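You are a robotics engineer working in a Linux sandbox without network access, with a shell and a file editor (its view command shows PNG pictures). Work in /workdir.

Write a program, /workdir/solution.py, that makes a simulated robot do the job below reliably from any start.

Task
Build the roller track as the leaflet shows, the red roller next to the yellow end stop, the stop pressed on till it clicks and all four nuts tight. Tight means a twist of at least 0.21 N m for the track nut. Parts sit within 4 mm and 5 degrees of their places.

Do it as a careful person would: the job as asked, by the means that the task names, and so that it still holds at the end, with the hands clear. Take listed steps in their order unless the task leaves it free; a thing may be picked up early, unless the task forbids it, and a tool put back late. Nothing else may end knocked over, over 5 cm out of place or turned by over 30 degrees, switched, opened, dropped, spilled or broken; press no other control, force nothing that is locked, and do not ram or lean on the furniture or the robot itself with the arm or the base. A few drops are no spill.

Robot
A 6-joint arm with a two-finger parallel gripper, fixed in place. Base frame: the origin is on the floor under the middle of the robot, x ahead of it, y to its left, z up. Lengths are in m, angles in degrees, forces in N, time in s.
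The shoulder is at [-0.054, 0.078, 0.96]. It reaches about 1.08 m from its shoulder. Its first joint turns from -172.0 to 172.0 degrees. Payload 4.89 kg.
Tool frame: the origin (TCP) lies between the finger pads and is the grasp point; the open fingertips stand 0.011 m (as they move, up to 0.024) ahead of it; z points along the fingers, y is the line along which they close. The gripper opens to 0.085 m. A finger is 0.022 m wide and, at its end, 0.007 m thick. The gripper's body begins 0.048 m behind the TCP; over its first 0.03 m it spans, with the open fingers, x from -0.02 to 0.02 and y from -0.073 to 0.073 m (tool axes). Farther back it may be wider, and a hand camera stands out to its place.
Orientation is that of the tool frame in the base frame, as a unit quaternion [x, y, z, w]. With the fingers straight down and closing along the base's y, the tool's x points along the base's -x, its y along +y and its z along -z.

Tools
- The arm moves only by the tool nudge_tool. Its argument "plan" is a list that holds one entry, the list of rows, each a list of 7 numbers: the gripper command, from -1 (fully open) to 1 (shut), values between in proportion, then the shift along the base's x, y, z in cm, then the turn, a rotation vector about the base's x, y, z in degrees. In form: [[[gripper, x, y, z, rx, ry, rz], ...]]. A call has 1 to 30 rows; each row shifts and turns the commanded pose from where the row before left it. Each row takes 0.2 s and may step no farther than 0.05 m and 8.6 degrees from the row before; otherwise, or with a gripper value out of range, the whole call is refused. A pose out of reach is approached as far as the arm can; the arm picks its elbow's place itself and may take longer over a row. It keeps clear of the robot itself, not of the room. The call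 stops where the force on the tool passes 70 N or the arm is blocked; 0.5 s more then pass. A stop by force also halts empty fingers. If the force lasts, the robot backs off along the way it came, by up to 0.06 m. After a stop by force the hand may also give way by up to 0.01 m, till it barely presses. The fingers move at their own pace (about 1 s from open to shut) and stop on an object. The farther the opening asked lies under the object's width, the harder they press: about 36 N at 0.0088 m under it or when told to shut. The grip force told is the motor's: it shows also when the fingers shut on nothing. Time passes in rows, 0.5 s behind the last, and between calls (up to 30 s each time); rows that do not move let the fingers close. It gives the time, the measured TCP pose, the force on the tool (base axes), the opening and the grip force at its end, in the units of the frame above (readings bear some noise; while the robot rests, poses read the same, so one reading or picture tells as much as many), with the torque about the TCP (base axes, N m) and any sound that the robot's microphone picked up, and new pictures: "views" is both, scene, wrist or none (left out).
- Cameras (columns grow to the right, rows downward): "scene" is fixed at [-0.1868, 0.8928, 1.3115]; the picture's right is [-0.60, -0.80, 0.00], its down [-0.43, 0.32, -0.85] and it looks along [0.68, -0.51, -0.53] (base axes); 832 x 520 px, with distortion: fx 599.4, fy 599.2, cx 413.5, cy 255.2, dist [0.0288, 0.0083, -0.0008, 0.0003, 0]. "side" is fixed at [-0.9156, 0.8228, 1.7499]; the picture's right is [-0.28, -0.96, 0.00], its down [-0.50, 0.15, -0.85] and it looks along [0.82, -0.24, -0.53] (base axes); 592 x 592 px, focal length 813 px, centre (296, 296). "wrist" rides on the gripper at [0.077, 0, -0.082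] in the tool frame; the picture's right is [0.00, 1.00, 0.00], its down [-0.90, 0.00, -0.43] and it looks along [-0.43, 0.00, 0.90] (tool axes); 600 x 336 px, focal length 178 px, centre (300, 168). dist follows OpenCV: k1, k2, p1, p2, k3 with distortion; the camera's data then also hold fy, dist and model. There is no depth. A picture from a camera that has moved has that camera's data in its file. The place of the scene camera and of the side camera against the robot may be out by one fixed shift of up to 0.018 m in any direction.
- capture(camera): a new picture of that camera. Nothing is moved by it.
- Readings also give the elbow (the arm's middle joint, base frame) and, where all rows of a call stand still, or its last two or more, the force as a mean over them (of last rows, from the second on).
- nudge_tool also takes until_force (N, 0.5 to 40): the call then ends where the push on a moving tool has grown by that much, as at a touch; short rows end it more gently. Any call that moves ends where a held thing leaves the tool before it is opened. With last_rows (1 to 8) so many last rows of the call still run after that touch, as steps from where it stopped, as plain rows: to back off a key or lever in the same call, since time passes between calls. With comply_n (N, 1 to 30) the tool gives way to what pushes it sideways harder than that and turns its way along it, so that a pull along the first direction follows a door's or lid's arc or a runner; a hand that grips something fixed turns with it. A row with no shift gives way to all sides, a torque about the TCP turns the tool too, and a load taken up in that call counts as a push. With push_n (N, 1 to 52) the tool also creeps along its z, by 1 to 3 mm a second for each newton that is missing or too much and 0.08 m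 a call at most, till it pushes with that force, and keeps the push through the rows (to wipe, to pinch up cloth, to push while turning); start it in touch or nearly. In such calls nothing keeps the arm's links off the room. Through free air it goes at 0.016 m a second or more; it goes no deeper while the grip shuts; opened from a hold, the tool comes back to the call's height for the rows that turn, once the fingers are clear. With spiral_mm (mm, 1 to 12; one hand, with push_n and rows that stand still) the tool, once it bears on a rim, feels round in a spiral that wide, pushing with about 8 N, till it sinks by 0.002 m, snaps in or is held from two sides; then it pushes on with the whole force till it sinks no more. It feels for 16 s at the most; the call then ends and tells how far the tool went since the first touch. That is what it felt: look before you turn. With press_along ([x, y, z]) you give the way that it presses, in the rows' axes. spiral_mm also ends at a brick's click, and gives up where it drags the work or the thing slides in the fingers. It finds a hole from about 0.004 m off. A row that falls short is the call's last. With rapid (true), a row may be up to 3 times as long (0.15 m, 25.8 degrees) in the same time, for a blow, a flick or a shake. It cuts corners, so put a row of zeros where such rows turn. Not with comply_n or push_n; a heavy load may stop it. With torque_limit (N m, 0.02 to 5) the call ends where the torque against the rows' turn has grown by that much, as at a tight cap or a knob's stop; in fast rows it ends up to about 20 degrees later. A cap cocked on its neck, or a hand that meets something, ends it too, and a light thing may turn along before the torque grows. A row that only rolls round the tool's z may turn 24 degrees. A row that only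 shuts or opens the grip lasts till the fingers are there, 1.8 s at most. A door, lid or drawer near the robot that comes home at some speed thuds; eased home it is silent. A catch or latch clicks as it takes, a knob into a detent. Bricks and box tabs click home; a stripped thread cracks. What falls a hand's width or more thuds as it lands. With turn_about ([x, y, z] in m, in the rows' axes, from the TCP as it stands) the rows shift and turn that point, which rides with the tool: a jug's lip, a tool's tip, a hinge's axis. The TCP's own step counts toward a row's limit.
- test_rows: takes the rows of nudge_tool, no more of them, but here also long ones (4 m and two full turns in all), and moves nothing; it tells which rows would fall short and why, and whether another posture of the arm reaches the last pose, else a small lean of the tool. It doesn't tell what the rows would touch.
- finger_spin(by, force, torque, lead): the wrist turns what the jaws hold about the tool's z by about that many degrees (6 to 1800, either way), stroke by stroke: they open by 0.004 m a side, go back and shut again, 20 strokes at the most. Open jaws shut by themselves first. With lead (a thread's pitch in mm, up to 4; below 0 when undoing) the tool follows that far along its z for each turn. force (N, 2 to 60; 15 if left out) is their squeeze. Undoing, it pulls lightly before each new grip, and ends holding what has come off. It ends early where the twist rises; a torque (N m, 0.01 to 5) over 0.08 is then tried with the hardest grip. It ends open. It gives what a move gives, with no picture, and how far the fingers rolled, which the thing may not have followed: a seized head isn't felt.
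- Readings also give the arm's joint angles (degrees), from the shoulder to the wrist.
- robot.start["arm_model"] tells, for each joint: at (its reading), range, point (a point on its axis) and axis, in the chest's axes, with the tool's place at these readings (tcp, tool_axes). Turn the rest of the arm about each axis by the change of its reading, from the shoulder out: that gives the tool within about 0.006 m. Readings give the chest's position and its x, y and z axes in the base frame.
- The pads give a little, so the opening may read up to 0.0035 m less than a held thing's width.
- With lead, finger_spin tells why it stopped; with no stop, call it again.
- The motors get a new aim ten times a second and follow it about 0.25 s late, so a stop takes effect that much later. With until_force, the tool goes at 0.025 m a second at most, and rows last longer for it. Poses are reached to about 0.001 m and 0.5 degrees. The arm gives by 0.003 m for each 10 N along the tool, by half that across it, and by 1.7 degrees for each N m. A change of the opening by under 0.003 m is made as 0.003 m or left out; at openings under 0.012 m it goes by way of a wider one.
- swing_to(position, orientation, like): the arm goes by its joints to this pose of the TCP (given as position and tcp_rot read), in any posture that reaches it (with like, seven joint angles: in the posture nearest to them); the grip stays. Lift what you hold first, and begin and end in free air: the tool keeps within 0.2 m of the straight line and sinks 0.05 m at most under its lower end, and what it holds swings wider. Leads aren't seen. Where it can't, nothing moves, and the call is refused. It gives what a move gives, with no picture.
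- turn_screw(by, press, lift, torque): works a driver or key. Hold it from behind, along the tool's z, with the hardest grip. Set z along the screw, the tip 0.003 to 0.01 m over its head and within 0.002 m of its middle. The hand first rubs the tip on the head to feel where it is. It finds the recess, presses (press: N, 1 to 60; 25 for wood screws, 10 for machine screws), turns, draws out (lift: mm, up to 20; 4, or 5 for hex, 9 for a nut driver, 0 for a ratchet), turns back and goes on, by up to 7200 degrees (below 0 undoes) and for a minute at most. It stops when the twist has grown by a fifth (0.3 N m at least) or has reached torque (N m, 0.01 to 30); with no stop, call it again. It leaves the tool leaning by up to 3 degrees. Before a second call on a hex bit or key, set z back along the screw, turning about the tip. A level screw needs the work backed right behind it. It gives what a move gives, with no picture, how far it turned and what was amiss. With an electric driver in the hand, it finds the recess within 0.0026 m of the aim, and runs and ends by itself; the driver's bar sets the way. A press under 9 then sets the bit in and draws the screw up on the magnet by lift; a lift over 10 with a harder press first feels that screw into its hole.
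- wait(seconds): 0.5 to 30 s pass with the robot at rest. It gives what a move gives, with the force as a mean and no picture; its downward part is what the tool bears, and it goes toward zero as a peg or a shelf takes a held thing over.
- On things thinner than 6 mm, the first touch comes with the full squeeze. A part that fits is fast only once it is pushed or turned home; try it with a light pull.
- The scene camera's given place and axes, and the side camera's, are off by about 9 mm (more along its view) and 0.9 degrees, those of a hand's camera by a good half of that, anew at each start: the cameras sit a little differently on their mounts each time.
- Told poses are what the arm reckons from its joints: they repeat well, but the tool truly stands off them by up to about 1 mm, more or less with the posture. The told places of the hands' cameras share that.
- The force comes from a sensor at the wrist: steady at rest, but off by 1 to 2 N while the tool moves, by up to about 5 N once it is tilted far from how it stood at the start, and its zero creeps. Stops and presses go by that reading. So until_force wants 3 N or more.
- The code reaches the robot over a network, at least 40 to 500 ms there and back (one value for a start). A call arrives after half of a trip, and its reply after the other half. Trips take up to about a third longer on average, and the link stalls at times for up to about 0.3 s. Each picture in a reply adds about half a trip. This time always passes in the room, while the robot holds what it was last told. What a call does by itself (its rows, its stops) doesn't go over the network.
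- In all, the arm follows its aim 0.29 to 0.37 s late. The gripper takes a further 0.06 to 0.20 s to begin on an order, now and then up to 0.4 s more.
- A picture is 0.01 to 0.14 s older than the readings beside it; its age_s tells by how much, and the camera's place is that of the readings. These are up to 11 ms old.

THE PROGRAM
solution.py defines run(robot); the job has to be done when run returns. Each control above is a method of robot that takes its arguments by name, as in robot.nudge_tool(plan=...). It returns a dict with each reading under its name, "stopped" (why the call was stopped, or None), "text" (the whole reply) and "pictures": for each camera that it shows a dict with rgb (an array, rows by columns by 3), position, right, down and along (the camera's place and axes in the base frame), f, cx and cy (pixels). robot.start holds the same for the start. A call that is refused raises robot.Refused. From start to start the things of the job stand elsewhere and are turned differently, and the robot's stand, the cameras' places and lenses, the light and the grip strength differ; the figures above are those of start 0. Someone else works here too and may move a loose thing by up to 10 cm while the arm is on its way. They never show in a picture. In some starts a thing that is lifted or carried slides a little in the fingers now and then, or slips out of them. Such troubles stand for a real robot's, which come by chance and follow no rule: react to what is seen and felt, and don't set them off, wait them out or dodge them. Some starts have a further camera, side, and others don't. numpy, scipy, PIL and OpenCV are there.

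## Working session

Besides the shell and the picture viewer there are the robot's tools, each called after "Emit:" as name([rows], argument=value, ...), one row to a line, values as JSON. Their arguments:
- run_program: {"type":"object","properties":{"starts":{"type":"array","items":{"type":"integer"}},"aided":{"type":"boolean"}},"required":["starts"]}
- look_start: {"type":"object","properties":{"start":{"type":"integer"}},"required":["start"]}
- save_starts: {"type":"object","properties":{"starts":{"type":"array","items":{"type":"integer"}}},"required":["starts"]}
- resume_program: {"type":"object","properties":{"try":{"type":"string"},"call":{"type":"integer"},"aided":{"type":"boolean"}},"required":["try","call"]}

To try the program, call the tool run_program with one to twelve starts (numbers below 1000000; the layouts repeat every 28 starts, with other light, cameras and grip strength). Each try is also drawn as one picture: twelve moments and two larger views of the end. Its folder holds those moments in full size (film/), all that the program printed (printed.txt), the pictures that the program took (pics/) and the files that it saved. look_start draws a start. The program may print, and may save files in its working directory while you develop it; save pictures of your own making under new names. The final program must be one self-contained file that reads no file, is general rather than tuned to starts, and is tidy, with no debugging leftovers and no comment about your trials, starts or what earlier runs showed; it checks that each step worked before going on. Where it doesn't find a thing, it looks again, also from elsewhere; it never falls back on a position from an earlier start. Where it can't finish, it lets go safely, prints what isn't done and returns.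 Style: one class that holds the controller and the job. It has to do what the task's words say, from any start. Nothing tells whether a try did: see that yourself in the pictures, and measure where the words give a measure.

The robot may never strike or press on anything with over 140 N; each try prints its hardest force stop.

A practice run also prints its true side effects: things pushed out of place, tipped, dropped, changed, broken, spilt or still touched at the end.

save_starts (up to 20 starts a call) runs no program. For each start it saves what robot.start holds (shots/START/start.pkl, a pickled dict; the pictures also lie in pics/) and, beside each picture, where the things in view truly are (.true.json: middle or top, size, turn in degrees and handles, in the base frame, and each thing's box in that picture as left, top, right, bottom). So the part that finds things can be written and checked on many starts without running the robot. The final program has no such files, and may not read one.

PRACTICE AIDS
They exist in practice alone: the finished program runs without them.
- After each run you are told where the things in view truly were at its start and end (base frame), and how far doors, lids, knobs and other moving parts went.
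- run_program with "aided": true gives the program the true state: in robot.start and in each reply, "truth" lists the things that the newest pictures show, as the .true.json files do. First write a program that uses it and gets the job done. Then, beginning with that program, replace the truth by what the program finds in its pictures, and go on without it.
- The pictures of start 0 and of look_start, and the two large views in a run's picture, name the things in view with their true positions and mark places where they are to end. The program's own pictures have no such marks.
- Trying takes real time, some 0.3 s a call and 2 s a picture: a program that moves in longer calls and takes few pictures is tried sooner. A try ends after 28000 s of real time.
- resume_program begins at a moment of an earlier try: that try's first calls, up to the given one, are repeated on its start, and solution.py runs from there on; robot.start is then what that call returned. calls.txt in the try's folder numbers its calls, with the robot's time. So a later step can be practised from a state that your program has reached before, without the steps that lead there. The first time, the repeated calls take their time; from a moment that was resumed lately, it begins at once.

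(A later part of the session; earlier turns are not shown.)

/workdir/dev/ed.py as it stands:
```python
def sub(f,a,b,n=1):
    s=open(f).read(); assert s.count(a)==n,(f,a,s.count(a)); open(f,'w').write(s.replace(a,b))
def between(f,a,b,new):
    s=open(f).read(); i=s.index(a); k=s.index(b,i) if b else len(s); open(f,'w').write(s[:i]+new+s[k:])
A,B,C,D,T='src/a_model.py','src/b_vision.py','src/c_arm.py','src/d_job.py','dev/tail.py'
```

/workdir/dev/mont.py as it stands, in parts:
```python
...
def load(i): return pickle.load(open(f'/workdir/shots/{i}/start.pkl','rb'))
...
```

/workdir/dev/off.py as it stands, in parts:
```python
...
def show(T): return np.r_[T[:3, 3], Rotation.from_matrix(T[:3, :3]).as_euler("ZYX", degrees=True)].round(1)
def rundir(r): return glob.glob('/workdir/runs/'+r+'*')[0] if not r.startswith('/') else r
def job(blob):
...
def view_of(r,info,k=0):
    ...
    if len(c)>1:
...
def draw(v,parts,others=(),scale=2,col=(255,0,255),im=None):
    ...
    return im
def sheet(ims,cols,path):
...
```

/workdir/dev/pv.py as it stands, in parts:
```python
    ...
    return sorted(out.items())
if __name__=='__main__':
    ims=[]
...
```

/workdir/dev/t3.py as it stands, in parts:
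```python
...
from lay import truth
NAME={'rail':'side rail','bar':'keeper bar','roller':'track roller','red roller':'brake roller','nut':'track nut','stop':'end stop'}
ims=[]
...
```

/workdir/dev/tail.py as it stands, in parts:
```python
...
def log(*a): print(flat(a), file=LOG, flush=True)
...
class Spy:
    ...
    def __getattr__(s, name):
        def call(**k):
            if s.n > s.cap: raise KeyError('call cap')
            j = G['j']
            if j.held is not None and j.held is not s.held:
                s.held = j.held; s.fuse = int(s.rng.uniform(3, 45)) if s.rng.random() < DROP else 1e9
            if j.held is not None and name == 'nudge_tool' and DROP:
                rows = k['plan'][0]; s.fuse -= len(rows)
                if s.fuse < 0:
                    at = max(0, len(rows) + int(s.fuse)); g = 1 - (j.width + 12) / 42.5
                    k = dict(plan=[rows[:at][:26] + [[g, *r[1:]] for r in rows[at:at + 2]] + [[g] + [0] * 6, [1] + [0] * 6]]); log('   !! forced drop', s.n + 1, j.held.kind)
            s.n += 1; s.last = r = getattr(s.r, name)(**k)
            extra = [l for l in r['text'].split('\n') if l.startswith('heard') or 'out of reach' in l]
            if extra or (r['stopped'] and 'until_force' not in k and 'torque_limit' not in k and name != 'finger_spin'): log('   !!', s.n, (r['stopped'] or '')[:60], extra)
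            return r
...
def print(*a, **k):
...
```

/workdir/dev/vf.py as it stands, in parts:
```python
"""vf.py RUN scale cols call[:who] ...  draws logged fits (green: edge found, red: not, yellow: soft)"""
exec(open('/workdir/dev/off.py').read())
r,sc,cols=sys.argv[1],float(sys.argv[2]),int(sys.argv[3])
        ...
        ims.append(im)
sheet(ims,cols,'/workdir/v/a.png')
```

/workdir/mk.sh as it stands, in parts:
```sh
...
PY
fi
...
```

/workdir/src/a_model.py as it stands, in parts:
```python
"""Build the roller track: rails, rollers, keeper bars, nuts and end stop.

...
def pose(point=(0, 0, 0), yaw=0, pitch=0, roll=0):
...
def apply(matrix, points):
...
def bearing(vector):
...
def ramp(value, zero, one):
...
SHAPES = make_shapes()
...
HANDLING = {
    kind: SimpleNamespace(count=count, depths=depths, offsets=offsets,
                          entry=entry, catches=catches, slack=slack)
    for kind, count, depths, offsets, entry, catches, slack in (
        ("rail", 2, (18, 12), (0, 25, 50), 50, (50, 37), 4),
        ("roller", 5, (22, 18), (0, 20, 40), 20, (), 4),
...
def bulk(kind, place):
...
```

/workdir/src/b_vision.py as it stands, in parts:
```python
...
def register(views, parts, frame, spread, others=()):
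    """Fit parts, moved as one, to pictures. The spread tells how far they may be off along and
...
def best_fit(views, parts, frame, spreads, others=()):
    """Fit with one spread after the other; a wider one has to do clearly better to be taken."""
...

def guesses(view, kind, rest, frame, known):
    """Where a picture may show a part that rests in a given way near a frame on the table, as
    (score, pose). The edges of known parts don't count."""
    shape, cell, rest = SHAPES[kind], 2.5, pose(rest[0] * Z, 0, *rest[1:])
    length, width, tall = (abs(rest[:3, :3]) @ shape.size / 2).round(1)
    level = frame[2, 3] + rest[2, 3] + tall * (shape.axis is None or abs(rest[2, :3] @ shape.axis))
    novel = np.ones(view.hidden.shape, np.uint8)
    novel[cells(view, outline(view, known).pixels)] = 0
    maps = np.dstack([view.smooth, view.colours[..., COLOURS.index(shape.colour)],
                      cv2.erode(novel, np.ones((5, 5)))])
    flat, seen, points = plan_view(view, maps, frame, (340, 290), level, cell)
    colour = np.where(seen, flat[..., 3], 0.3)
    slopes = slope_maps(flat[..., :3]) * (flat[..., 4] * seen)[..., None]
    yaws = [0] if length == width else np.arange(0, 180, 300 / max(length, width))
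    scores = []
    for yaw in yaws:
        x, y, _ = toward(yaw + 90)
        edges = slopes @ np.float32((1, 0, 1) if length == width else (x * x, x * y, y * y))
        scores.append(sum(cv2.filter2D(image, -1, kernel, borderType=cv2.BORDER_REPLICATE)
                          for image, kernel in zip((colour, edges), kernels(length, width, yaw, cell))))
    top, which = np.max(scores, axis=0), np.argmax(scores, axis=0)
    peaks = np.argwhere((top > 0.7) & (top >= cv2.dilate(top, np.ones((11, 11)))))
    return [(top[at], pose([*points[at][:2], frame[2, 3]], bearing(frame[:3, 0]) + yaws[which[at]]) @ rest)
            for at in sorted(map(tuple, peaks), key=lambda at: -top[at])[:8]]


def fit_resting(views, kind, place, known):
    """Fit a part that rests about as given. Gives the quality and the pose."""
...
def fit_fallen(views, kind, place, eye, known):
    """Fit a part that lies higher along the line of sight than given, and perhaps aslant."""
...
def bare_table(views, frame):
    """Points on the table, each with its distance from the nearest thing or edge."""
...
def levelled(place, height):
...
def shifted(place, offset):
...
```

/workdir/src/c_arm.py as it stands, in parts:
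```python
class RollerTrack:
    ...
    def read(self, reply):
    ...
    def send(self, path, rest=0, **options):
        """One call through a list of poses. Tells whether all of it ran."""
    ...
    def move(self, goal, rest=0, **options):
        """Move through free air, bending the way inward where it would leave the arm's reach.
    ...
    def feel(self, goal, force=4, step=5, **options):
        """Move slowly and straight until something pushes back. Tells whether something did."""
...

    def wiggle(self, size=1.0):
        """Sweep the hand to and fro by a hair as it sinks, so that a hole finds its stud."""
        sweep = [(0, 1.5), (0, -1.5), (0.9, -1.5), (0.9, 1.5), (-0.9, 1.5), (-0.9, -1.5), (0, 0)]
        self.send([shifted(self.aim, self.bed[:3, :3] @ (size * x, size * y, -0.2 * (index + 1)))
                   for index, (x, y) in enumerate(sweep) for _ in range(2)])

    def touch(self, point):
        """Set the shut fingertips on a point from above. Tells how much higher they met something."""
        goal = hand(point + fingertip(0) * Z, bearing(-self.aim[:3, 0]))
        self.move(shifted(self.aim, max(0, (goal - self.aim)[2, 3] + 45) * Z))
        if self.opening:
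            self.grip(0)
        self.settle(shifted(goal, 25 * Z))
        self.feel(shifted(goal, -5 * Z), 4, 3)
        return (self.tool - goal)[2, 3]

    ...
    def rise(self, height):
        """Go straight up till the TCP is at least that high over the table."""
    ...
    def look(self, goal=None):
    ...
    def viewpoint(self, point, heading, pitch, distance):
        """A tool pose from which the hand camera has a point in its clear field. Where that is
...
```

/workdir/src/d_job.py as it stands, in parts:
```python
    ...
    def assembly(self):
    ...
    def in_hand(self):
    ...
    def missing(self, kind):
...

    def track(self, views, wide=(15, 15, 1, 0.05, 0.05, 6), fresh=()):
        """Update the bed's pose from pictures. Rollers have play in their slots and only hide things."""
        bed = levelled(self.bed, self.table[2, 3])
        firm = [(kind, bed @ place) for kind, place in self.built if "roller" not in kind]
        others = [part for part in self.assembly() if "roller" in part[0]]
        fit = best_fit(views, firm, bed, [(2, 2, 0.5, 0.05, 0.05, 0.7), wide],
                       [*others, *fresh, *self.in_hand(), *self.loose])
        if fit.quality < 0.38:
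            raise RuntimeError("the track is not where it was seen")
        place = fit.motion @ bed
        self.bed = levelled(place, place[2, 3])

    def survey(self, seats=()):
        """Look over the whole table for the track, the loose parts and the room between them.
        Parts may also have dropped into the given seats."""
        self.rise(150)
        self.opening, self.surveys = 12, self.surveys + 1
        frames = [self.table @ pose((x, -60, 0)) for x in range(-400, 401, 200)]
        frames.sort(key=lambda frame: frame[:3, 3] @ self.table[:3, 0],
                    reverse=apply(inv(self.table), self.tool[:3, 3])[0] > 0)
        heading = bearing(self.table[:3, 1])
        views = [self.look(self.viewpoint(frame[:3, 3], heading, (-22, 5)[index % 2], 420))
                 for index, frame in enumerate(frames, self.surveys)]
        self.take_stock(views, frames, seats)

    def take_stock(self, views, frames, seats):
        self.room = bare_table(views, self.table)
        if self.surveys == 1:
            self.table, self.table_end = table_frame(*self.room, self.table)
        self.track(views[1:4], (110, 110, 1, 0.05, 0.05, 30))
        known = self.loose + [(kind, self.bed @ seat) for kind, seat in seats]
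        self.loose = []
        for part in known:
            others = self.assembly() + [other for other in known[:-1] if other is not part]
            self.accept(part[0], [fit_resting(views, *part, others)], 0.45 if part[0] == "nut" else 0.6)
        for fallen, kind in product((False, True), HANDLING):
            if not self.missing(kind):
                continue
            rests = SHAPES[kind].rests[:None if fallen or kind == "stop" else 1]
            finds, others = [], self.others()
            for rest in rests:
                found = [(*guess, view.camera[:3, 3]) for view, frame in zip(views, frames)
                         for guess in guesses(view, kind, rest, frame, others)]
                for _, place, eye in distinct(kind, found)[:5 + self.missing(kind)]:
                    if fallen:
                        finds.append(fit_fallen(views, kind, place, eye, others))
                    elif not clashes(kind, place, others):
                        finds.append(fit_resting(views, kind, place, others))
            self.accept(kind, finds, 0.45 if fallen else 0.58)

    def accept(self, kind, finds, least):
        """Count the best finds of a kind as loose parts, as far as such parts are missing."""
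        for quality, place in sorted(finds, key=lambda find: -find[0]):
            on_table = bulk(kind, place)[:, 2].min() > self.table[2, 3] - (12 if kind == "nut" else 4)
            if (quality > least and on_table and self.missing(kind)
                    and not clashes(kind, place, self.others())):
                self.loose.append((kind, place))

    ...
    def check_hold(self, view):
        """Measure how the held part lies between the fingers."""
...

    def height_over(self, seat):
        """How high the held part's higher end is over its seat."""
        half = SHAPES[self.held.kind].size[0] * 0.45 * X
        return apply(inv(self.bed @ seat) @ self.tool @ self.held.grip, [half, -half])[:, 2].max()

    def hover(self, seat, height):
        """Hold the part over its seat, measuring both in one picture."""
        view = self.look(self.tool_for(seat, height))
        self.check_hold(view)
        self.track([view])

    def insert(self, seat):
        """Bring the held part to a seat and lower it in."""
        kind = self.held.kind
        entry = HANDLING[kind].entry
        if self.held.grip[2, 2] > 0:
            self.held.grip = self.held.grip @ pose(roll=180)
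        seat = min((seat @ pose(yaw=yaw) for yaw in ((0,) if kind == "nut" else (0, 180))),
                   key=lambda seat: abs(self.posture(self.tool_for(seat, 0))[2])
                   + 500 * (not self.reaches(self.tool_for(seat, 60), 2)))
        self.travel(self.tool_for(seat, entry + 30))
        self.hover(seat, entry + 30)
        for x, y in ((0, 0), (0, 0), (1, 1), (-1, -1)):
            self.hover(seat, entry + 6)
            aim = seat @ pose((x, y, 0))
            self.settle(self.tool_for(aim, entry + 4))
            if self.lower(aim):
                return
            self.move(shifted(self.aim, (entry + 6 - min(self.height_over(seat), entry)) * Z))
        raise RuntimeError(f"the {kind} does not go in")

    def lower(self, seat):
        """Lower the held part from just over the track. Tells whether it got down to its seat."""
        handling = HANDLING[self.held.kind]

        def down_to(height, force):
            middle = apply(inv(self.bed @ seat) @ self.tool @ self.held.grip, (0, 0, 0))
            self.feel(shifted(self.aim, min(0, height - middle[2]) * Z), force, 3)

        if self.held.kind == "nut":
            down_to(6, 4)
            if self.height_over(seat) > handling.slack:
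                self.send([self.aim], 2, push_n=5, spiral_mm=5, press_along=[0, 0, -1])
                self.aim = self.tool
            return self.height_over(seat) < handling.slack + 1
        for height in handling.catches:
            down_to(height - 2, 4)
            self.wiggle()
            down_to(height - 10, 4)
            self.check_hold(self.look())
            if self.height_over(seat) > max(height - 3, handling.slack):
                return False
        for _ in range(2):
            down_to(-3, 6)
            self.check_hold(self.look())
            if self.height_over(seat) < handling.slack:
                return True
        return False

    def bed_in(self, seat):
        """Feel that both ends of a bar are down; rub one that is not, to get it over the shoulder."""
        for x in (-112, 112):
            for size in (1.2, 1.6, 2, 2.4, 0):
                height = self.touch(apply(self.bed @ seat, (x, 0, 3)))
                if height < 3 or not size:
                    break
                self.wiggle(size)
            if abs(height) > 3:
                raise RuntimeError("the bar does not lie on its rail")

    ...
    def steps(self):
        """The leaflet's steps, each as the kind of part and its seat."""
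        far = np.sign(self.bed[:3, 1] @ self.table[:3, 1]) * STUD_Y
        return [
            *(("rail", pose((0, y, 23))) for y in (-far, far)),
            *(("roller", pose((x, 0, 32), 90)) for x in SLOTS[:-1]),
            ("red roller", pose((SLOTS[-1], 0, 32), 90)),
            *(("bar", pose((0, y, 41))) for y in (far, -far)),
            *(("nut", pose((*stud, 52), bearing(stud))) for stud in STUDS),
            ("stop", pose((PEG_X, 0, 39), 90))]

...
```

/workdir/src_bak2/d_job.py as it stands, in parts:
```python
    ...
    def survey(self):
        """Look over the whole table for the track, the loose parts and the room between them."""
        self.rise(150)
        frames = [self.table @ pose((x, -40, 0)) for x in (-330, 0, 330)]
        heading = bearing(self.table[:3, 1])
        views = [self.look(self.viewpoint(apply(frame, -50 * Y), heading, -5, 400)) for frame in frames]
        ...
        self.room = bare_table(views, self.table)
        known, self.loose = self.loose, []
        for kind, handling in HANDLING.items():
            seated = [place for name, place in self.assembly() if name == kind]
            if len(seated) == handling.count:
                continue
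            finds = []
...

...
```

```bash
cd /workdir && cat > /tmp/e.py <<'EOF'
exec(open('dev/ed.py').read())
between(D,'    def track(self','    def survey(','''    def track(self, views, wide=(15, 15, 1, 0.05, 0.05, 6), fresh=()):
        """Update the bed's pose from pictures. Rollers roll in their slots and only hide things."""
        bed = levelled(self.bed, self.table[2, 3])
        firm = [(kind, bed @ place) for kind, place in self.built if "roller" not in kind]
        others = [part for part in self.assembly() if "roller" in part[0]]
        others += [*fresh, *self.in_hand(), *self.loose]
        fit = best_fit(views, firm, bed, [(2, 2, 0.5, 0.05, 0.05, 0.7), wide], others)
        if fit.quality < 0.38:
            raise RuntimeError("the track is not where it was seen")
        place = fit.motion @ bed
        self.bed = levelled(place, place[2, 3])
        if len(self.built) in (2, 3):
            self.gauge(views, others)

    def gauge(self, views, others):
        """Rails have play on their studs: measure the plate by itself, and each rail against it."""
        parts = self.assembly()
        fits = [register(views, [part], part[1], (1.5, 1.5, 0.1, 0.02, 0.02, 0.5),
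                         others + [other for other in parts if other is not part]) for part in parts]
        if fits[0].quality > 0.5:
            place = fits[0].motion @ self.bed
            self.bed = levelled(place, place[2, 3])
            for index, ((kind, place), fit) in enumerate(zip(parts, fits)):
                if index and fit.quality > 0.5:
                    self.built[index] = kind, levelled(inv(self.bed) @ fit.motion @ place, 23)

''')
between(C,'    def wiggle(','    def touch(','''    def wiggle(self, size, rise=-1.4):
        """Sweep the hand to and fro by a hair as it sinks or rises, so that a hole finds its stud
        or comes free of it."""
        sweep = [(0, 1.5), (0, -1.5), (0.9, -1.5), (0.9, 1.5), (-0.9, 1.5), (-0.9, -1.5), (0, 0)]
        offsets = np.c_[size * np.repeat(sweep, 2, axis=0), np.linspace(0, rise, 15)[1:]]
        self.send([shifted(self.aim, self.bed[:3, :3] @ offset) for offset in offsets])

''')
between(D,'    def height_over(','    def hover(','''    def end_heights(self, seat):
        """How high the held part's ends are over their seat."""
        half = SHAPES[self.held.kind].size[0] * 0.45 * X
        return apply(inv(self.bed @ seat) @ self.tool @ self.held.grip, [half, -half])[:, 2]

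''')
sub(D,'''            self.move(shifted(self.aim, (entry + 6 - min(self.height_over(seat), entry)) * Z))
''','''            self.wiggle(0.8, entry + 6 - min(*self.end_heights(seat), entry))
''')
between(D,'    def lower(self, seat):','    def bed_in(','''    def lower(self, seat):
        """Lower the held part from just over the track. Tells whether it got down to its seat."""
        handling = HANDLING[self.held.kind]

        def down_to(height, force=4):
            self.feel(shifted(self.aim, min(0, height - self.end_heights(seat).mean()) * Z), force, 3)

        def is_under(height):
            self.check_hold(self.look())
            return self.end_heights(seat).max() < max(height, handling.slack)

        if self.held.kind == "nut":
            down_to(6)
            if self.end_heights(seat).mean() > handling.slack:
                self.send([self.aim], 2, push_n=5, spiral_mm=5, press_along=[0, 0, -1])
                self.aim = self.tool
            return self.end_heights(seat).mean() < handling.slack + 1
        for height in handling.catches:
            down_to(height - 2)
            for size in (1, 1.8):
                self.wiggle(size)
                down_to(self.end_heights(seat).mean() - 5)
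                if is_under(height - 3):
                    break
            else:
                return False
        for _ in range(2):
            down_to(-3, 6)
            if is_under(0):
                return True
        return False

''')
between(T,"                    at = max(0","            s.n += 1",'''                    at = max(0, len(rows) + int(s.fuse)); g = 1 - (j.width + 14) / 42.5; s.fuse = 1e9; log('   !! forced drop', s.n + 1, j.held.kind)
                    k = dict(plan=[rows[:at][:23] + [[g, *r[1:]] for r in rows[at:at + 2]] + [[g] + [0] * 6] * 3 + [[1] + [0] * 6]], **({'views': 'wrist'} if 'views' in k else {}))
''')
EOF
python /tmp/e.py; cat > dev/sv.py <<'EOF'
"""sv.py RUNGLOB [call ...] : replays surveys offline, compares with the truth"""
exec(open('/workdir/dev/off.py').read())
NAME={'side rail':'rail','keeper bar':'bar','track roller':'roller','brake roller':'red roller','track nut':'nut','end stop':'stop'}
def replay(d,s,verbose=False):
    j=job(s['state']); j.table_end=596; views=[view_of(d,i) for i in s['views']]
    truth={}
    for i in s['views']:
        for t in i['truth'] or []:
            if t['name'] in NAME: truth[t['name'],tuple(np.round(t['centre'],2))]=t
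    t0=time.time()
    try: j.take_stock(views,s['frames'],s['seats'])
    except RuntimeError as e: print('  ERR',e)
    bad=[]; parts=j.others()[1:]
    for t in truth.values():
        c=np.multiply(t['centre'],1000); e=min([norm(p[:3,3]-c) for k,p in parts if k==NAME[t['name']]]+[999])
        if e>6: bad.append(('miss',t['name'],apply(inv(j.table),c).round().tolist(),t['tilt'],round(e)))
    for k,p in j.loose:
        e=min([norm(p[:3,3]-np.multiply(t['centre'],1000)) for t in truth.values() if NAME[t['name']]==k]+[999])
        if e>6: bad.append(('false',k,show(inv(j.table)@p).round().tolist()))
    if bad or verbose: print(d[-12:],s['n'],f'{time.time()-t0:.0f}s',*bad,flush=True)
    return j,views,bad
if __name__=='__main__':
    n=0
    for d in sorted(glob.glob('/workdir/runs/'+sys.argv[1]+'*')):
        for s in pickle.load(open(d+'/surv.pkl','rb')):
            if (len(sys.argv)>2 and str(s['n']) in sys.argv[2:]) or (len(sys.argv)==2 and s['n']>20):
                j,views,bad=replay(d,s,len(sys.argv)>2); n+=1
                if len(sys.argv)>2: sheet([draw(v,j.others(),scale=1.4) for v in views[1:4]+[views[0]]],2,'/workdir/v/a.png')
    print(n,'surveys')
EOF
time python dev/sv.py 021; python dev/sv.py 021_start119 119
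```

```text
021_start119 119 15s ('miss', 'track roller', [-86.0, -27.0, 50.0], 89, 39)
20 surveys
021_start119 119 15s ('miss', 'track roller', [-86.0, -27.0, 50.0], 89, 39)
1 surveys
real	2m11.136s
user	2m11.175s
sys	0m0.843s
```

View /workdir/v/a.png

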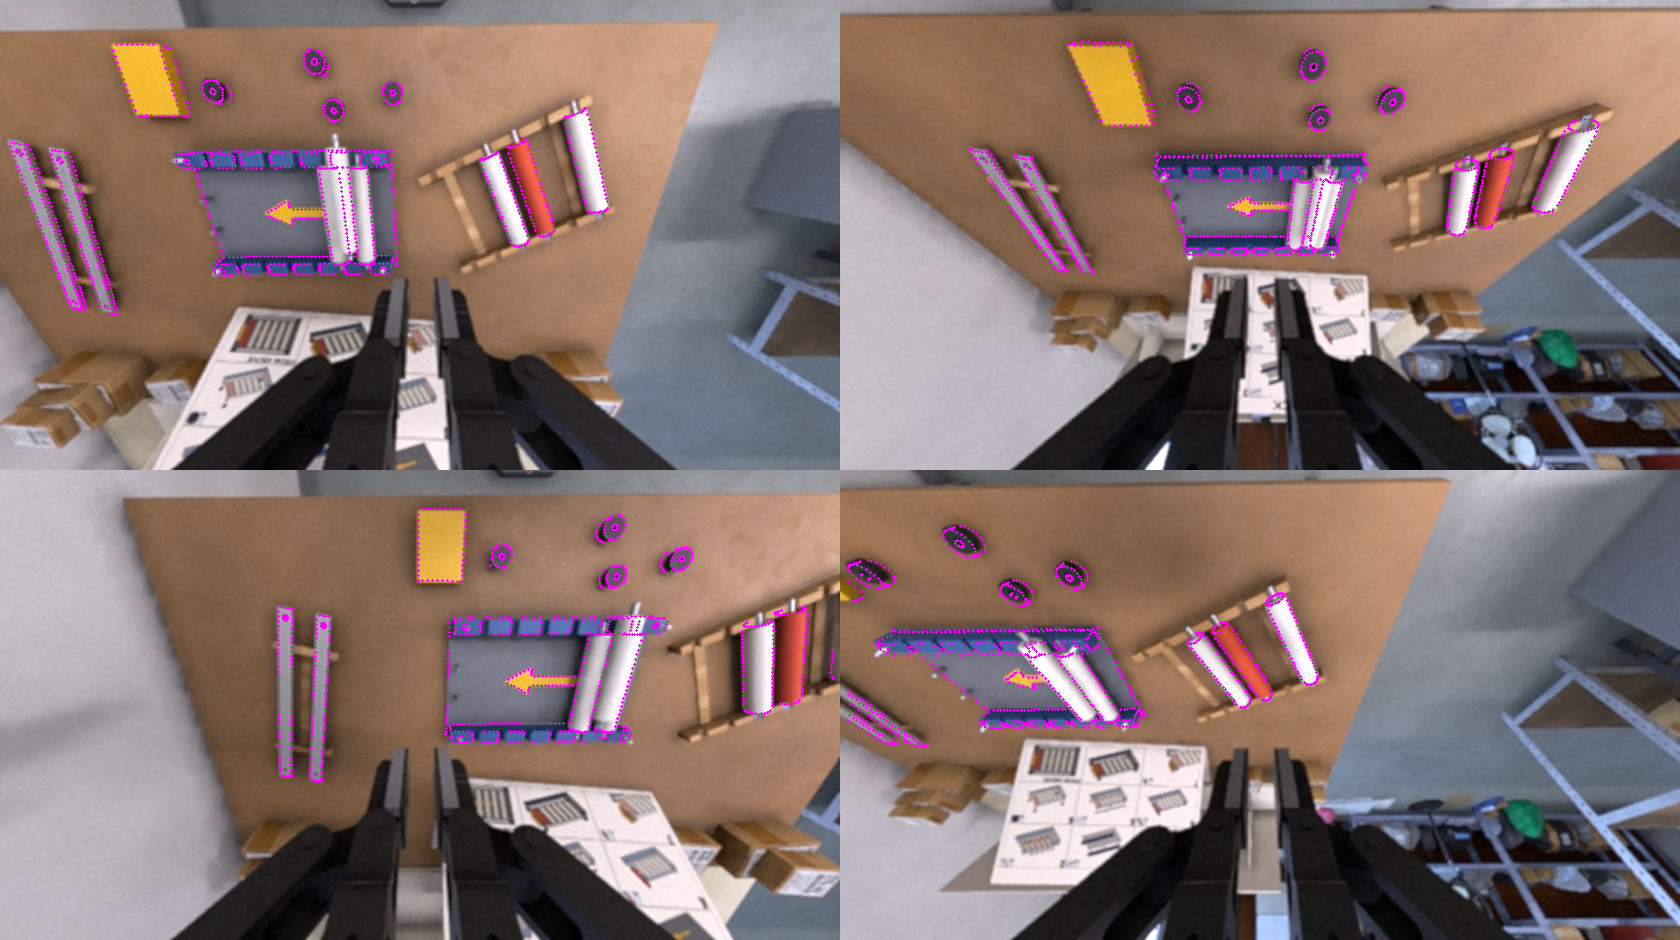

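```bash
cd /workdir && cat > /tmp/t.py <<'EOF'
__name__='x'
exec(open('/workdir/dev/sv.py').read())
d=rundir('021_start119'); s=[s for s in pickle.load(open(d+'/surv.pkl','rb')) if s['n']==119][0]
j=job(s['state']); views=[view_of(d,i) for i in s['views']]
j.loose=j.loose
others=j.others()
pl=j.bed@pose((-86,-27,50),90)
print(show(inv(j.table)@j.bed))
for y in (-27,27):
  for yy in (0,8):
    q,p=fit_resting(views,'roller',j.bed@pose((-86,y+yy,48),90),others); print(round(q,2),show(inv(j.bed)@p))
for view,frame in zip(views,s['frames']):
    for sc,p in guesses(view,'roller',(20,0,0),frame,others):
        q,pp=fit_fallen(views,'roller',p,view.camera[:3,3],others)
        print(round(sc,2),show(inv(j.bed)@p)[:4],round(q,2),show(inv(j.bed)@pp)[:5])
EOF
python /tmp/t.py
```

```text
[ 0.2 -0.2  0.8 -0.4  0.   0. ]
0.44 [-90.8 -25.6  49.1  92.1   0.    0. ]
0.47 [-85.2 -28.1  52.   89.2   1.4   0. ]
0.27 [-87.9  18.6  48.7  84.1  -0.   -0. ]
0.32 [-87.3  24.5  38.   89.5   6.5   0. ]
1.21 [-64.1 197.3  19.2   0.4] 0.42 [-45.4 221.3  12.8  -2.9   1.4]
1.16 [-189.1  203.9   19.2  175.7] 0.37 [-171.3  232.6   13.6  171.8    2.6]
1.13 [-72.8  12.2  19.2  90. ] 0.58 [-109.1   -6.7   39.3   89.8    1.2]
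1.1 [-459.6  -78.    19.2  117.3] 0.51 [-448.1  -77.8   23.2  115.2    0.1]
1.09 [-70.1 -15.2  19.2  93.9] 0.47 [-90.3 -28.1  52.2  92.9   0.9]
1.08 [-601.4 -184.    19.2   90. ] 0.28 [-609.  -201.6    9.8   89.1   -1.2]
1.04 [-327.6  -12.1   19.2  113.4] 0.36 [-332.1  -22.5   25.3  116.7    7.2]
1.01 [-73.   44.7  19.2  90. ] 0.44 [-106.9   -5.8   40.4   87.5   -0.1]
1.29 [-16.6 205.1  19.2 175.7] 0.34 [ -23.   221.8   13.  -166.   -15.7]
1.25 [-444.7  -67.9   19.2  117.3] 0.32 [-442.   -77.5   32.9  119.3    6.7]
1.25 [136.  193.7  19.2 179.6] 0.25 [114.5 199.8  16.7 157.3  14.5]
1.24 [  8.4 205.3  19.2 171.8] 0.43 [  5.6 208.6  24.9 166.5  12.1]
1.2 [ 43.4 200.6  19.2 175.7] 0.38 [ 34.2 212.8  13.2 170.8   3.1]
1.17 [ 88.5 195.9  19.2 175.7] 0.29 [ 82.  219.6   0.9 160.2  14.5]
1.15 [-325.1  -14.5   19.2  113.4] 0.35 [-329.2  -21.6   23.2  119.7    3.7]
1.13 [ 68.2 228.2  19.2  35.5] 0.27 [ 66.8 226.6   0.1   5.9   8.5]
1.45 [150.7 228.8  19.2  82.2] 0.31 [158.2 268.9  16.9  81.2  -0.2]
1.23 [-181.7  211.5   19.2  171.8] 0.34 [-171.7  230.    15.6  173.7    1.1]
1.22 [-154.1  209.2   19.2  175.7] 0.38 [-163.9  234.6   11.2  177.6   -2. ]
1.16 [-337.5  -32.1   19.2  117.3] 0.27 [-320.6  -40.5   38.7  115.     0. ]
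1.11 [148.5 191.3  19.2  86.1] 0.28 [157.7 235.    9.2  74.1  17.9]
1.09 [ 58.5 188.2  19.2 175.7] 0.34 [ 41.3 214.1  11.5 169.7   3.8]
1.09 [ 78.5 185.8  19.2 175.7] 0.37 [ 83.3 211.    9.6 174.9  -0.3]
1.08 [-317.5  -32.    19.2  113.4] 0.22 [-304.4  -46.3   49.7  117.6    4.8]
1.27 [-119.2  219.4   19.2  175.7] 0.36 [-105.3  225.2   14.3  174.     0.6]
1.24 [ 20.9 207.9  19.2 175.7] 0.36 [ 24.1 210.1  26.7 177.1   9.3]
1.21 [-87.7   4.6  19.2  90. ] 0.33 [-63.3  -3.8  38.8  86.1   0. ]
1.12 [ 77.7 -51.7  19.2   0.4] 0.16 [ 76.7 -49.3  15.2   0.7  10.4]
1.07 [ 426.7 -259.3   19.2  179.6] 0.31 [ 434.1 -266.1    3.3 -179.6    2.2]
1.05 [ 539.2 -258.5   19.2  179.6] 0.46 [ 532.3 -268.3   -2.5 -179.7    0.4]
1.03 [ 47.7 -51.9  19.2 179.6] 0.27 [ 38.  -42.1  13.8 164.1   5.7]
1.0 [-57.7   4.8  19.2  90. ] 0.0 [-67.1   8.   11.4  90.6   4.3]
1.39 [ 91.  190.9  19.2 175.7] 0.36 [ 84.  214.    7.1 172.    1.8]
1.33 [145.7 228.8  19.2 101.7] 0.3 [127.4 252.1  -4.5  95.5  23.1]
1.32 [ 58.5 193.2  19.2 179.6] 0.43 [ 35.8 218.5   7.8 170.8   3.9]
1.19 [ 608.6 -180.5   19.2   90. ] 0.18 [ 625.  -179.6   -1.2   93.5   -6.4]
1.19 [600.9 207.   19.2  90. ] 0.33 [611.1 236.6   7.6  89.4  -0.6]
1.18 [603.2 232.   19.2  90. ] 0.37 [611.2 262.9   8.1  94.5  -3.5]
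1.18 [601.5 122.   19.2  90. ] 0.3 [611.  151.5   7.1  99.3  -6.1]
1.15 [604.6  34.5  19.2  90. ] 0.2 [619.2  45.1   1.8  97.2  -5. ]
```

```bash
cd /workdir && cat > /tmp/e.py <<'EOF'
exec(open('dev/ed.py').read())
sub(B,'def guesses(view, kind, rest, frame, known):','def guesses(view, kind, rest, frame, known, possible):')
sub(B,'''    (score, pose). The edges of known parts don't count."""''','''    (score, pose). The edges of known parts don't count; possible tells which points do."""''')
sub(B,'top, which = np.max(scores, axis=0), np.argmax(scores, axis=0)','top, which = np.max(scores, axis=0) * possible(points), np.argmax(scores, axis=0)')
sub(D,'guesses(view, kind, rest, frame, others)]','guesses(view, kind, rest, frame, others, self.on_table)]')
sub(D,'''            on_table = bulk(kind, place)[:, 2].min() > self.table[2, 3] - (12 if kind == "nut" else 4)
            if (quality > least and on_table and self.missing(kind)''','''            sunk = bulk(kind, place)[:, 2].min() < self.table[2, 3] - (12 if kind == "nut" else 4)
            if (quality > least and not sunk and self.missing(kind)''')
between(D,'    def survey(self','    def take_stock(','''    def on_table(self, points):
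        """Which points lie over the table, leaving out the leaflet's place."""
        aside, behind, _ = np.moveaxis(apply(inv(self.table), points), -1, 0)
        return ((abs(aside) < self.table_end) & (behind > -310)
                & (behind < 160 + 200 * ramp(abs(aside), 200, 300)))

    def survey(self, seats=()):
        """Look over the whole table for the track, the loose parts and the room between them;
        and again from nearer and from aside if a part is missing. It may also have dropped into
        one of the given seats."""
        self.rise(150)
        self.opening, self.surveys = 12, self.surveys + 1
        views, frames = [], []
        for step, turn, distance in ((200, 0, 420), (150, 20 + 15 * (self.surveys % 4), 300)):
            if apply(inv(self.table), self.tool[:3, 3])[0] > 0:
                step = -step
            for index in range(5):
                frames.append(self.table @ pose(((index - 2) * step, -60, 0)))
                pitch, side = ((-22, 1), (5, -1))[(index + self.surveys) % 2]
                heading = bearing(self.table[:3, 1]) + side * turn
                views.append(self.look(self.viewpoint(frames[-1][:3, 3], heading, pitch, distance)))
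            self.take_stock(views, frames, seats)
            if not any(map(self.missing, HANDLING)):
                break

''')
sub(D,'''        self.room = bare_table(views, self.table)
        if self.surveys == 1:''','''        self.room = bare_table(views, self.table)
        if self.table_end is None:''')
sub(D,'''        known = self.loose + [(kind, self.bed @ seat) for kind, seat in seats]
        self.loose = []
        for part in known:
            others = self.assembly() + [other for other in known[:-1] if other is not part]''','''        known, self.loose = self.loose, []
        for part in known + [(kind, self.bed @ seat) for kind, seat in seats]:
            others = self.assembly() + [other for other in known
                                        if norm((other[1] - part[1])[:3, 3]) > 10]''')
EOF
python /tmp/e.py; python dev/sv.py 021_start119 119; OPT="DROP = 0.35" sh mk.sh
```

```text
021_start119 119 14s
1 surveys
1713 solution.py
```

Emit:
run_program(starts=[120,121,122,123,124,125], aided=true)

```text
start 120: the program ran to its end; ended at 433 s after 131 calls; force stops 1, the hardest at 74 N; side effects: none; picture: runs/022_start120/film.png
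truly, at the start (base frame, m): track bed middle [0.596, 0.46, 0.769], turned -48.0 degrees; side rail middle [0.72, 0.301, 0.755], turned 46.0 degrees; keeper bar middle [0.831, 0.267, 0.755], turned 42.0 degrees; side rail middle [0.755, 0.271, 0.755], turned 46.0 degrees; keeper bar middle [0.868, 0.225, 0.755], turned 42.0 degrees; track roller middle [0.347, 0.695, 0.76], turned -55.0 degrees; track roller middle [0.372, 0.66, 0.76], turned -55.0 degrees; track roller middle [0.396, 0.624, 0.76], turned -55.0 degrees; track roller middle [0.273, 0.801, 0.76], turned -55.0 degrees; track roller middle [0.298, 0.766, 0.76], turned -55.0 degrees; brake roller middle [0.323, 0.73, 0.76], turned -55.0 degrees; track nut middle [0.383, 0.46, 0.748], turned -17.0 degrees; track nut middle [0.297, 0.468, 0.748], turned 160.0 degrees; track nut middle [0.426, 0.354, 0.748], turned -143.0 degrees; track nut middle [0.482, 0.335, 0.748], turned -18.0 degrees; end stop middle [0.549, 0.233, 0.749], turned 130.0 degrees
truly, at the end (base frame, m): track bed middle [0.596, 0.46, 0.769], turned -48.0 degrees; side rail middle [0.531, 0.401, 0.763], turned -48.0 degrees; keeper bar middle [0.831, 0.267, 0.755], turned 42.0 degrees; side rail middle [0.288, 0.515, 0.75], turned -18.0 degrees; keeper bar middle [0.868, 0.225, 0.755], turned 42.0 degrees; track roller middle [0.347, 0.695, 0.76], turned -55.0 degrees; track roller middle [0.372, 0.66, 0.76], turned -55.0 degrees; track roller middle [0.396, 0.624, 0.76], turned -55.0 degrees; track roller middle [0.273, 0.801, 0.76], turned -55.0 degrees; track roller middle [0.298, 0.766, 0.76], turned -55.0 degrees; brake roller middle [0.323, 0.73, 0.76], turned -55.0 degrees; track nut middle [0.388, 0.381, 0.748], turned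 31.0 degrees; track nut middle [0.297, 0.468, 0.748], turned 160.0 degrees; track nut middle [0.426, 0.354, 0.748], turned -143.0 degrees; track nut middle [0.482, 0.335, 0.748], turned -18.0 degrees; end stop middle [0.549, 0.233, 0.749], turned 130.0 degrees
Not done, as a rail could not be fitted. Still to be fitted: 1 x rail, 5 x roller, 1 x red roller, 2 x bar, 4 x nut, 1 x stop

start 121: the program ran to its end; ended at 782 s after 352 calls; force stops 0; side effects: none; picture: runs/022_start121/film.png
truly, at the start (base frame, m): track bed middle [0.72, 0.431, 0.769], turned -33.0 degrees; side rail middle [0.815, 0.246, 0.755], turned 45.0 degrees; keeper bar middle [0.939, 0.133, 0.755], turned 62.0 degrees; side rail middle [0.887, 0.229, 0.755], turned 42.0 degrees; keeper bar middle [0.988, 0.107, 0.755], turned 62.0 degrees; track roller middle [0.472, 0.633, 0.76], turned -32.0 degrees; track roller middle [0.508, 0.61, 0.76], turned -32.0 degrees; track roller middle [0.545, 0.587, 0.76], turned -32.0 degrees; track roller middle [0.363, 0.702, 0.76], turned -32.0 degrees; track roller middle [0.399, 0.679, 0.76], turned -32.0 degrees; brake roller middle [0.435, 0.656, 0.76], turned -32.0 degrees; track nut middle [0.419, 0.454, 0.748], turned 112.0 degrees; track nut middle [0.514, 0.404, 0.748], turned -29.0 degrees; track nut middle [0.563, 0.351, 0.748], turned -128.0 degrees; track nut middle [0.545, 0.288, 0.748], turned -71.0 degrees; end stop middle [0.632, 0.242, 0.749], turned -103.0 degrees
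truly, at the end (base frame, m): track bed middle [0.704, 0.407, 0.769], turned -33.0 degrees; side rail middle [0.655, 0.333, 0.763], turned -33.0 degrees; keeper bar middle [0.752, 0.481, 0.781], turned -33.0 degrees; side rail middle [0.752, 0.481, 0.763], turned -33.0 degrees; keeper bar middle [0.656, 0.333, 0.781], turned -33.0 degrees; track roller middle [0.685, 0.419, 0.772], turned -33.0 degrees; track roller middle [0.649, 0.443, 0.772], turned -33.0 degrees; track roller middle [0.614, 0.465, 0.772], turned -33.0 degrees; track roller middle [0.758, 0.372, 0.772], turned 147.0 degrees; track roller middle [0.721, 0.395, 0.772], turned -33.0 degrees; brake roller middle [0.793, 0.348, 0.772], turned 147.0 degrees; track nut middle [0.419, 0.454, 0.748], turned 112.0 degrees; track nut middle [0.435, 0.389, 0.748], turned -3.0 degrees; track nut middle [0.494, 0.321, 0.748], turned -101.0 degrees; track nut middle [0.518, 0.265, 0.748], turned -62.0 degrees; end stop middle [0.632, 0.242, 0.749], turned -109.0 degrees
Not done, as a bar could not be fitted. Still to be fitted: 1 x bar, 4 x nut, 1 x stop

start 122: the program ran to its end; ended at 1513 s after 623 calls; force stops 1, the hardest at 89 N; side effects: none; picture: runs/022_start122/film.png
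truly, at the start (base frame, m): track bed middle [0.684, 0.501, 0.769], turned -39.0 degrees; side rail middle [0.842, 0.269, 0.755], turned 53.0 degrees; keeper bar middle [0.866, 0.195, 0.755], turned 45.0 degrees; side rail middle [0.96, 0.09, 0.755], turned -121.0 degrees; keeper bar middle [0.906, 0.155, 0.755], turned 45.0 degrees; track roller middle [0.373, 0.652, 0.76], turned -31.0 degrees; track roller middle [0.41, 0.63, 0.76], turned -31.0 degrees; track roller middle [0.447, 0.608, 0.76], turned -31.0 degrees; track roller middle [0.263, 0.718, 0.76], turned -31.0 degrees; track roller middle [0.299, 0.696, 0.76], turned -31.0 degrees; brake roller middle [0.336, 0.674, 0.76], turned -31.0 degrees; track nut middle [0.435, 0.449, 0.748], turned -26.0 degrees; track nut middle [0.362, 0.429, 0.748], turned -157.0 degrees; track nut middle [0.473, 0.405, 0.748], turned 69.0 degrees; track nut middle [0.565, 0.401, 0.748], turned -108.0 degrees; end stop middle [0.611, 0.313, 0.749], turned -7.0 degrees
truly, at the end (base frame, m): track bed middle [0.671, 0.485, 0.769], turned -39.0 degrees; side rail middle [0.615, 0.416, 0.763], turned -39.0 degrees; keeper bar middle [0.725, 0.554, 0.781], turned -39.0 degrees; side rail middle [0.726, 0.553, 0.763], turned 141.0 degrees; keeper bar middle [0.615, 0.416, 0.781], turned -39.0 degrees; track roller middle [0.655, 0.499, 0.772], turned -39.0 degrees; track roller middle [0.62, 0.526, 0.772], turned -39.0 degrees; track roller middle [0.587, 0.552, 0.772], turned -38.0 degrees; track roller middle [0.721, 0.445, 0.772], turned -39.0 degrees; track roller middle [0.687, 0.471, 0.772], turned -39.0 degrees; brake roller middle [0.755, 0.418, 0.772], turned -39.0 degrees; track nut middle [0.509, 0.502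, 0.792], turned 83.0 degrees; track nut middle [0.832, 0.468, 0.792], turned 149.0 degrees; track nut middle [0.62, 0.639, 0.792], turned 114.0 degrees; track nut middle [0.721, 0.331, 0.792], turned 148.0 degrees; end stop middle [0.78, 0.396, 0.779], turned -39.0 degrees

start 123: the program ran to its end; ended at 2357 s after 740 calls; force stops 0; side effects: none; picture: runs/022_start123/film.png
truly, at the start (base frame, m): track bed middle [0.901, -0.15, 0.769], turned -93.0 degrees; side rail middle [0.891, -0.366, 0.755], turned -4.0 degrees; keeper bar middle [0.951, -0.502, 0.755], turned -18.0 degrees; side rail middle [0.871, -0.417, 0.755], turned 1.0 degrees; keeper bar middle [0.934, -0.556, 0.755], turned -18.0 degrees; track roller middle [0.913, 0.175, 0.76], turned -90.0 degrees; track roller middle [0.913, 0.132, 0.76], turned -90.0 degrees; track roller middle [0.913, 0.089, 0.76], turned -90.0 degrees; track roller middle [0.913, 0.304, 0.76], turned -90.0 degrees; track roller middle [0.913, 0.261, 0.76], turned -90.0 degrees; brake roller middle [0.913, 0.218, 0.76], turned -90.0 degrees; track nut middle [0.729, -0.051, 0.748], turned -75.0 degrees; track nut middle [0.687, 0.062, 0.748], turned 42.0 degrees; track nut middle [0.743, 0.003, 0.748], turned -46.0 degrees; track nut middle [0.719, -0.142, 0.748], turned -118.0 degrees; end stop middle [0.701, -0.261, 0.749], turned -25.0 degrees
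truly, at the end (base frame, m): 
Not done, as a nut could not be fitted. Still to be fitted: 2 x nut, 1 x stop

start 124: the program ran to its end; ended at 1189 s after 342 calls; force stops 0; side effects: track roller3 on the floor; picture: runs/022_start124/film.png
truly, at the start (base frame, m): track bed middle [0.686, 0.573, 0.769], turned -39.0 degrees; side rail middle [0.761, 0.338, 0.755], turned 38.0 degrees; keeper bar middle [0.923, 0.315, 0.755], turned 38.0 degrees; side rail middle [0.82, 0.309, 0.755], turned 46.0 degrees; keeper bar middle [0.957, 0.271, 0.755], turned 38.0 degrees; track roller middle [0.456, 0.809, 0.76], turned -51.0 degrees; track roller middle [0.484, 0.776, 0.76], turned -51.0 degrees; track roller middle [0.511, 0.742, 0.76], turned -51.0 degrees; track roller middle [0.375, 0.91, 0.76], turned -51.0 degrees; track roller middle [0.402, 0.876, 0.76], turned -51.0 degrees; brake roller middle [0.429, 0.843, 0.76], turned -51.0 degrees; track nut middle [0.41, 0.524, 0.748], turned -78.0 degrees; track nut middle [0.46, 0.56, 0.748], turned 109.0 degrees; track nut middle [0.481, 0.45, 0.748], turned -60.0 degrees; track nut middle [0.516, 0.489, 0.748], turned -146.0 degrees; end stop middle [0.6, 0.333, 0.749], turned -107.0 degrees
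truly, at the end (base frame, m): track bed middle [0.649, 0.526, 0.769], turned -40.0 degrees; side rail middle [0.592, 0.458, 0.763], turned -40.0 degrees; keeper bar middle [0.923, 0.315, 0.755], turned 38.0 degrees; side rail middle [0.705, 0.594, 0.763], turned -40.0 degrees; keeper bar middle [0.957, 0.271, 0.755], turned 38.0 degrees; track roller middle [0.631, 0.54, 0.772], turned -40.0 degrees; track roller middle [0.6, 0.569, 0.772], turned -40.0 degrees; track roller middle [0.566, 0.594, 0.772], turned -40.0 degrees; track roller middle [-0.146, 0.466, 0.014], turned -24.0 degrees; track roller middle [0.665, 0.512, 0.772], turned -40.0 degrees; brake roller middle [0.43, 0.843, 0.76], turned -51.0 degrees; track nut middle [0.41, 0.524, 0.748], turned -78.0 degrees; track nut middle [0.38, 0.59, 0.754], turned 61.0 degrees; track nut middle [0.481, 0.45, 0.748], turned -60.0 degrees; track nut middle [0.506, 0.392, 0.748], turned -165.0 degrees; end stop middle [0.6, 0.333, 0.749], turned -107.0 degrees
Not done, as a roller could not be fitted. Still to be fitted: 1 x roller, 1 x red roller, 2 x bar, 4 x nut, 1 x stop

start 125: the program ran to its end; ended at 1379 s after 513 calls; force stops 0; side effects: none; picture: runs/022_start125/film.png
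truly, at the start (base frame, m): track bed middle [0.63, 0.58, 0.769], turned 138.0 degrees; side rail middle [0.765, 0.409, 0.755], turned -135.0 degrees; keeper bar middle [0.812, 0.269, 0.755], turned 55.0 degrees; side rail middle [0.794, 0.344, 0.755], turned 46.0 degrees; keeper bar middle [0.857, 0.237, 0.755], turned 55.0 degrees; track roller middle [0.401, 0.83, 0.76], turned -62.0 degrees; track roller middle [0.421, 0.792, 0.76], turned -62.0 degrees; track roller middle [0.441, 0.754, 0.76], turned -62.0 degrees; track roller middle [0.34, 0.944, 0.76], turned -62.0 degrees; track roller middle [0.36, 0.906, 0.76], turned -62.0 degrees; brake roller middle [0.38, 0.868, 0.76], turned -62.0 degrees; track nut middle [0.311, 0.591, 0.748], turned -136.0 degrees; track nut middle [0.51, 0.443, 0.748], turned -119.0 degrees; track nut middle [0.42, 0.481, 0.748], turned 63.0 degrees; track nut middle [0.492, 0.387, 0.748], turned 62.0 degrees; end stop middle [0.572, 0.344, 0.749], turned 35.0 degrees
truly, at the end (base frame, m): track bed middle [0.619, 0.567, 0.769], turned 136.0 degrees; side rail middle [0.559, 0.503, 0.763], turned 136.0 degrees; keeper bar middle [0.68, 0.63, 0.781], turned -44.0 degrees; side rail middle [0.68, 0.63, 0.763], turned -44.0 degrees; keeper bar middle [0.558, 0.504, 0.781], turned -44.0 degrees; track roller middle [0.635, 0.552, 0.772], turned -44.0 degrees; track roller middle [0.667, 0.522, 0.772], turned -44.0 degrees; track roller middle [0.698, 0.493, 0.772], turned -44.0 degrees; track roller middle [0.572, 0.611, 0.772], turned -44.0 degrees; track roller middle [0.604, 0.581, 0.772], turned -44.0 degrees; brake roller middle [0.542, 0.641, 0.772], turned -44.0 degrees; track nut middle [0.46, 0.598, 0.792],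 turned -53.0 degrees; track nut middle [0.778, 0.537, 0.792], turned 168.0 degrees; track nut middle [0.582, 0.725, 0.792], turned 95.0 degrees; track nut middle [0.657, 0.41, 0.792], turned -69.0 degrees; end stop middle [0.517, 0.665, 0.779], turned 137.0 degrees
```

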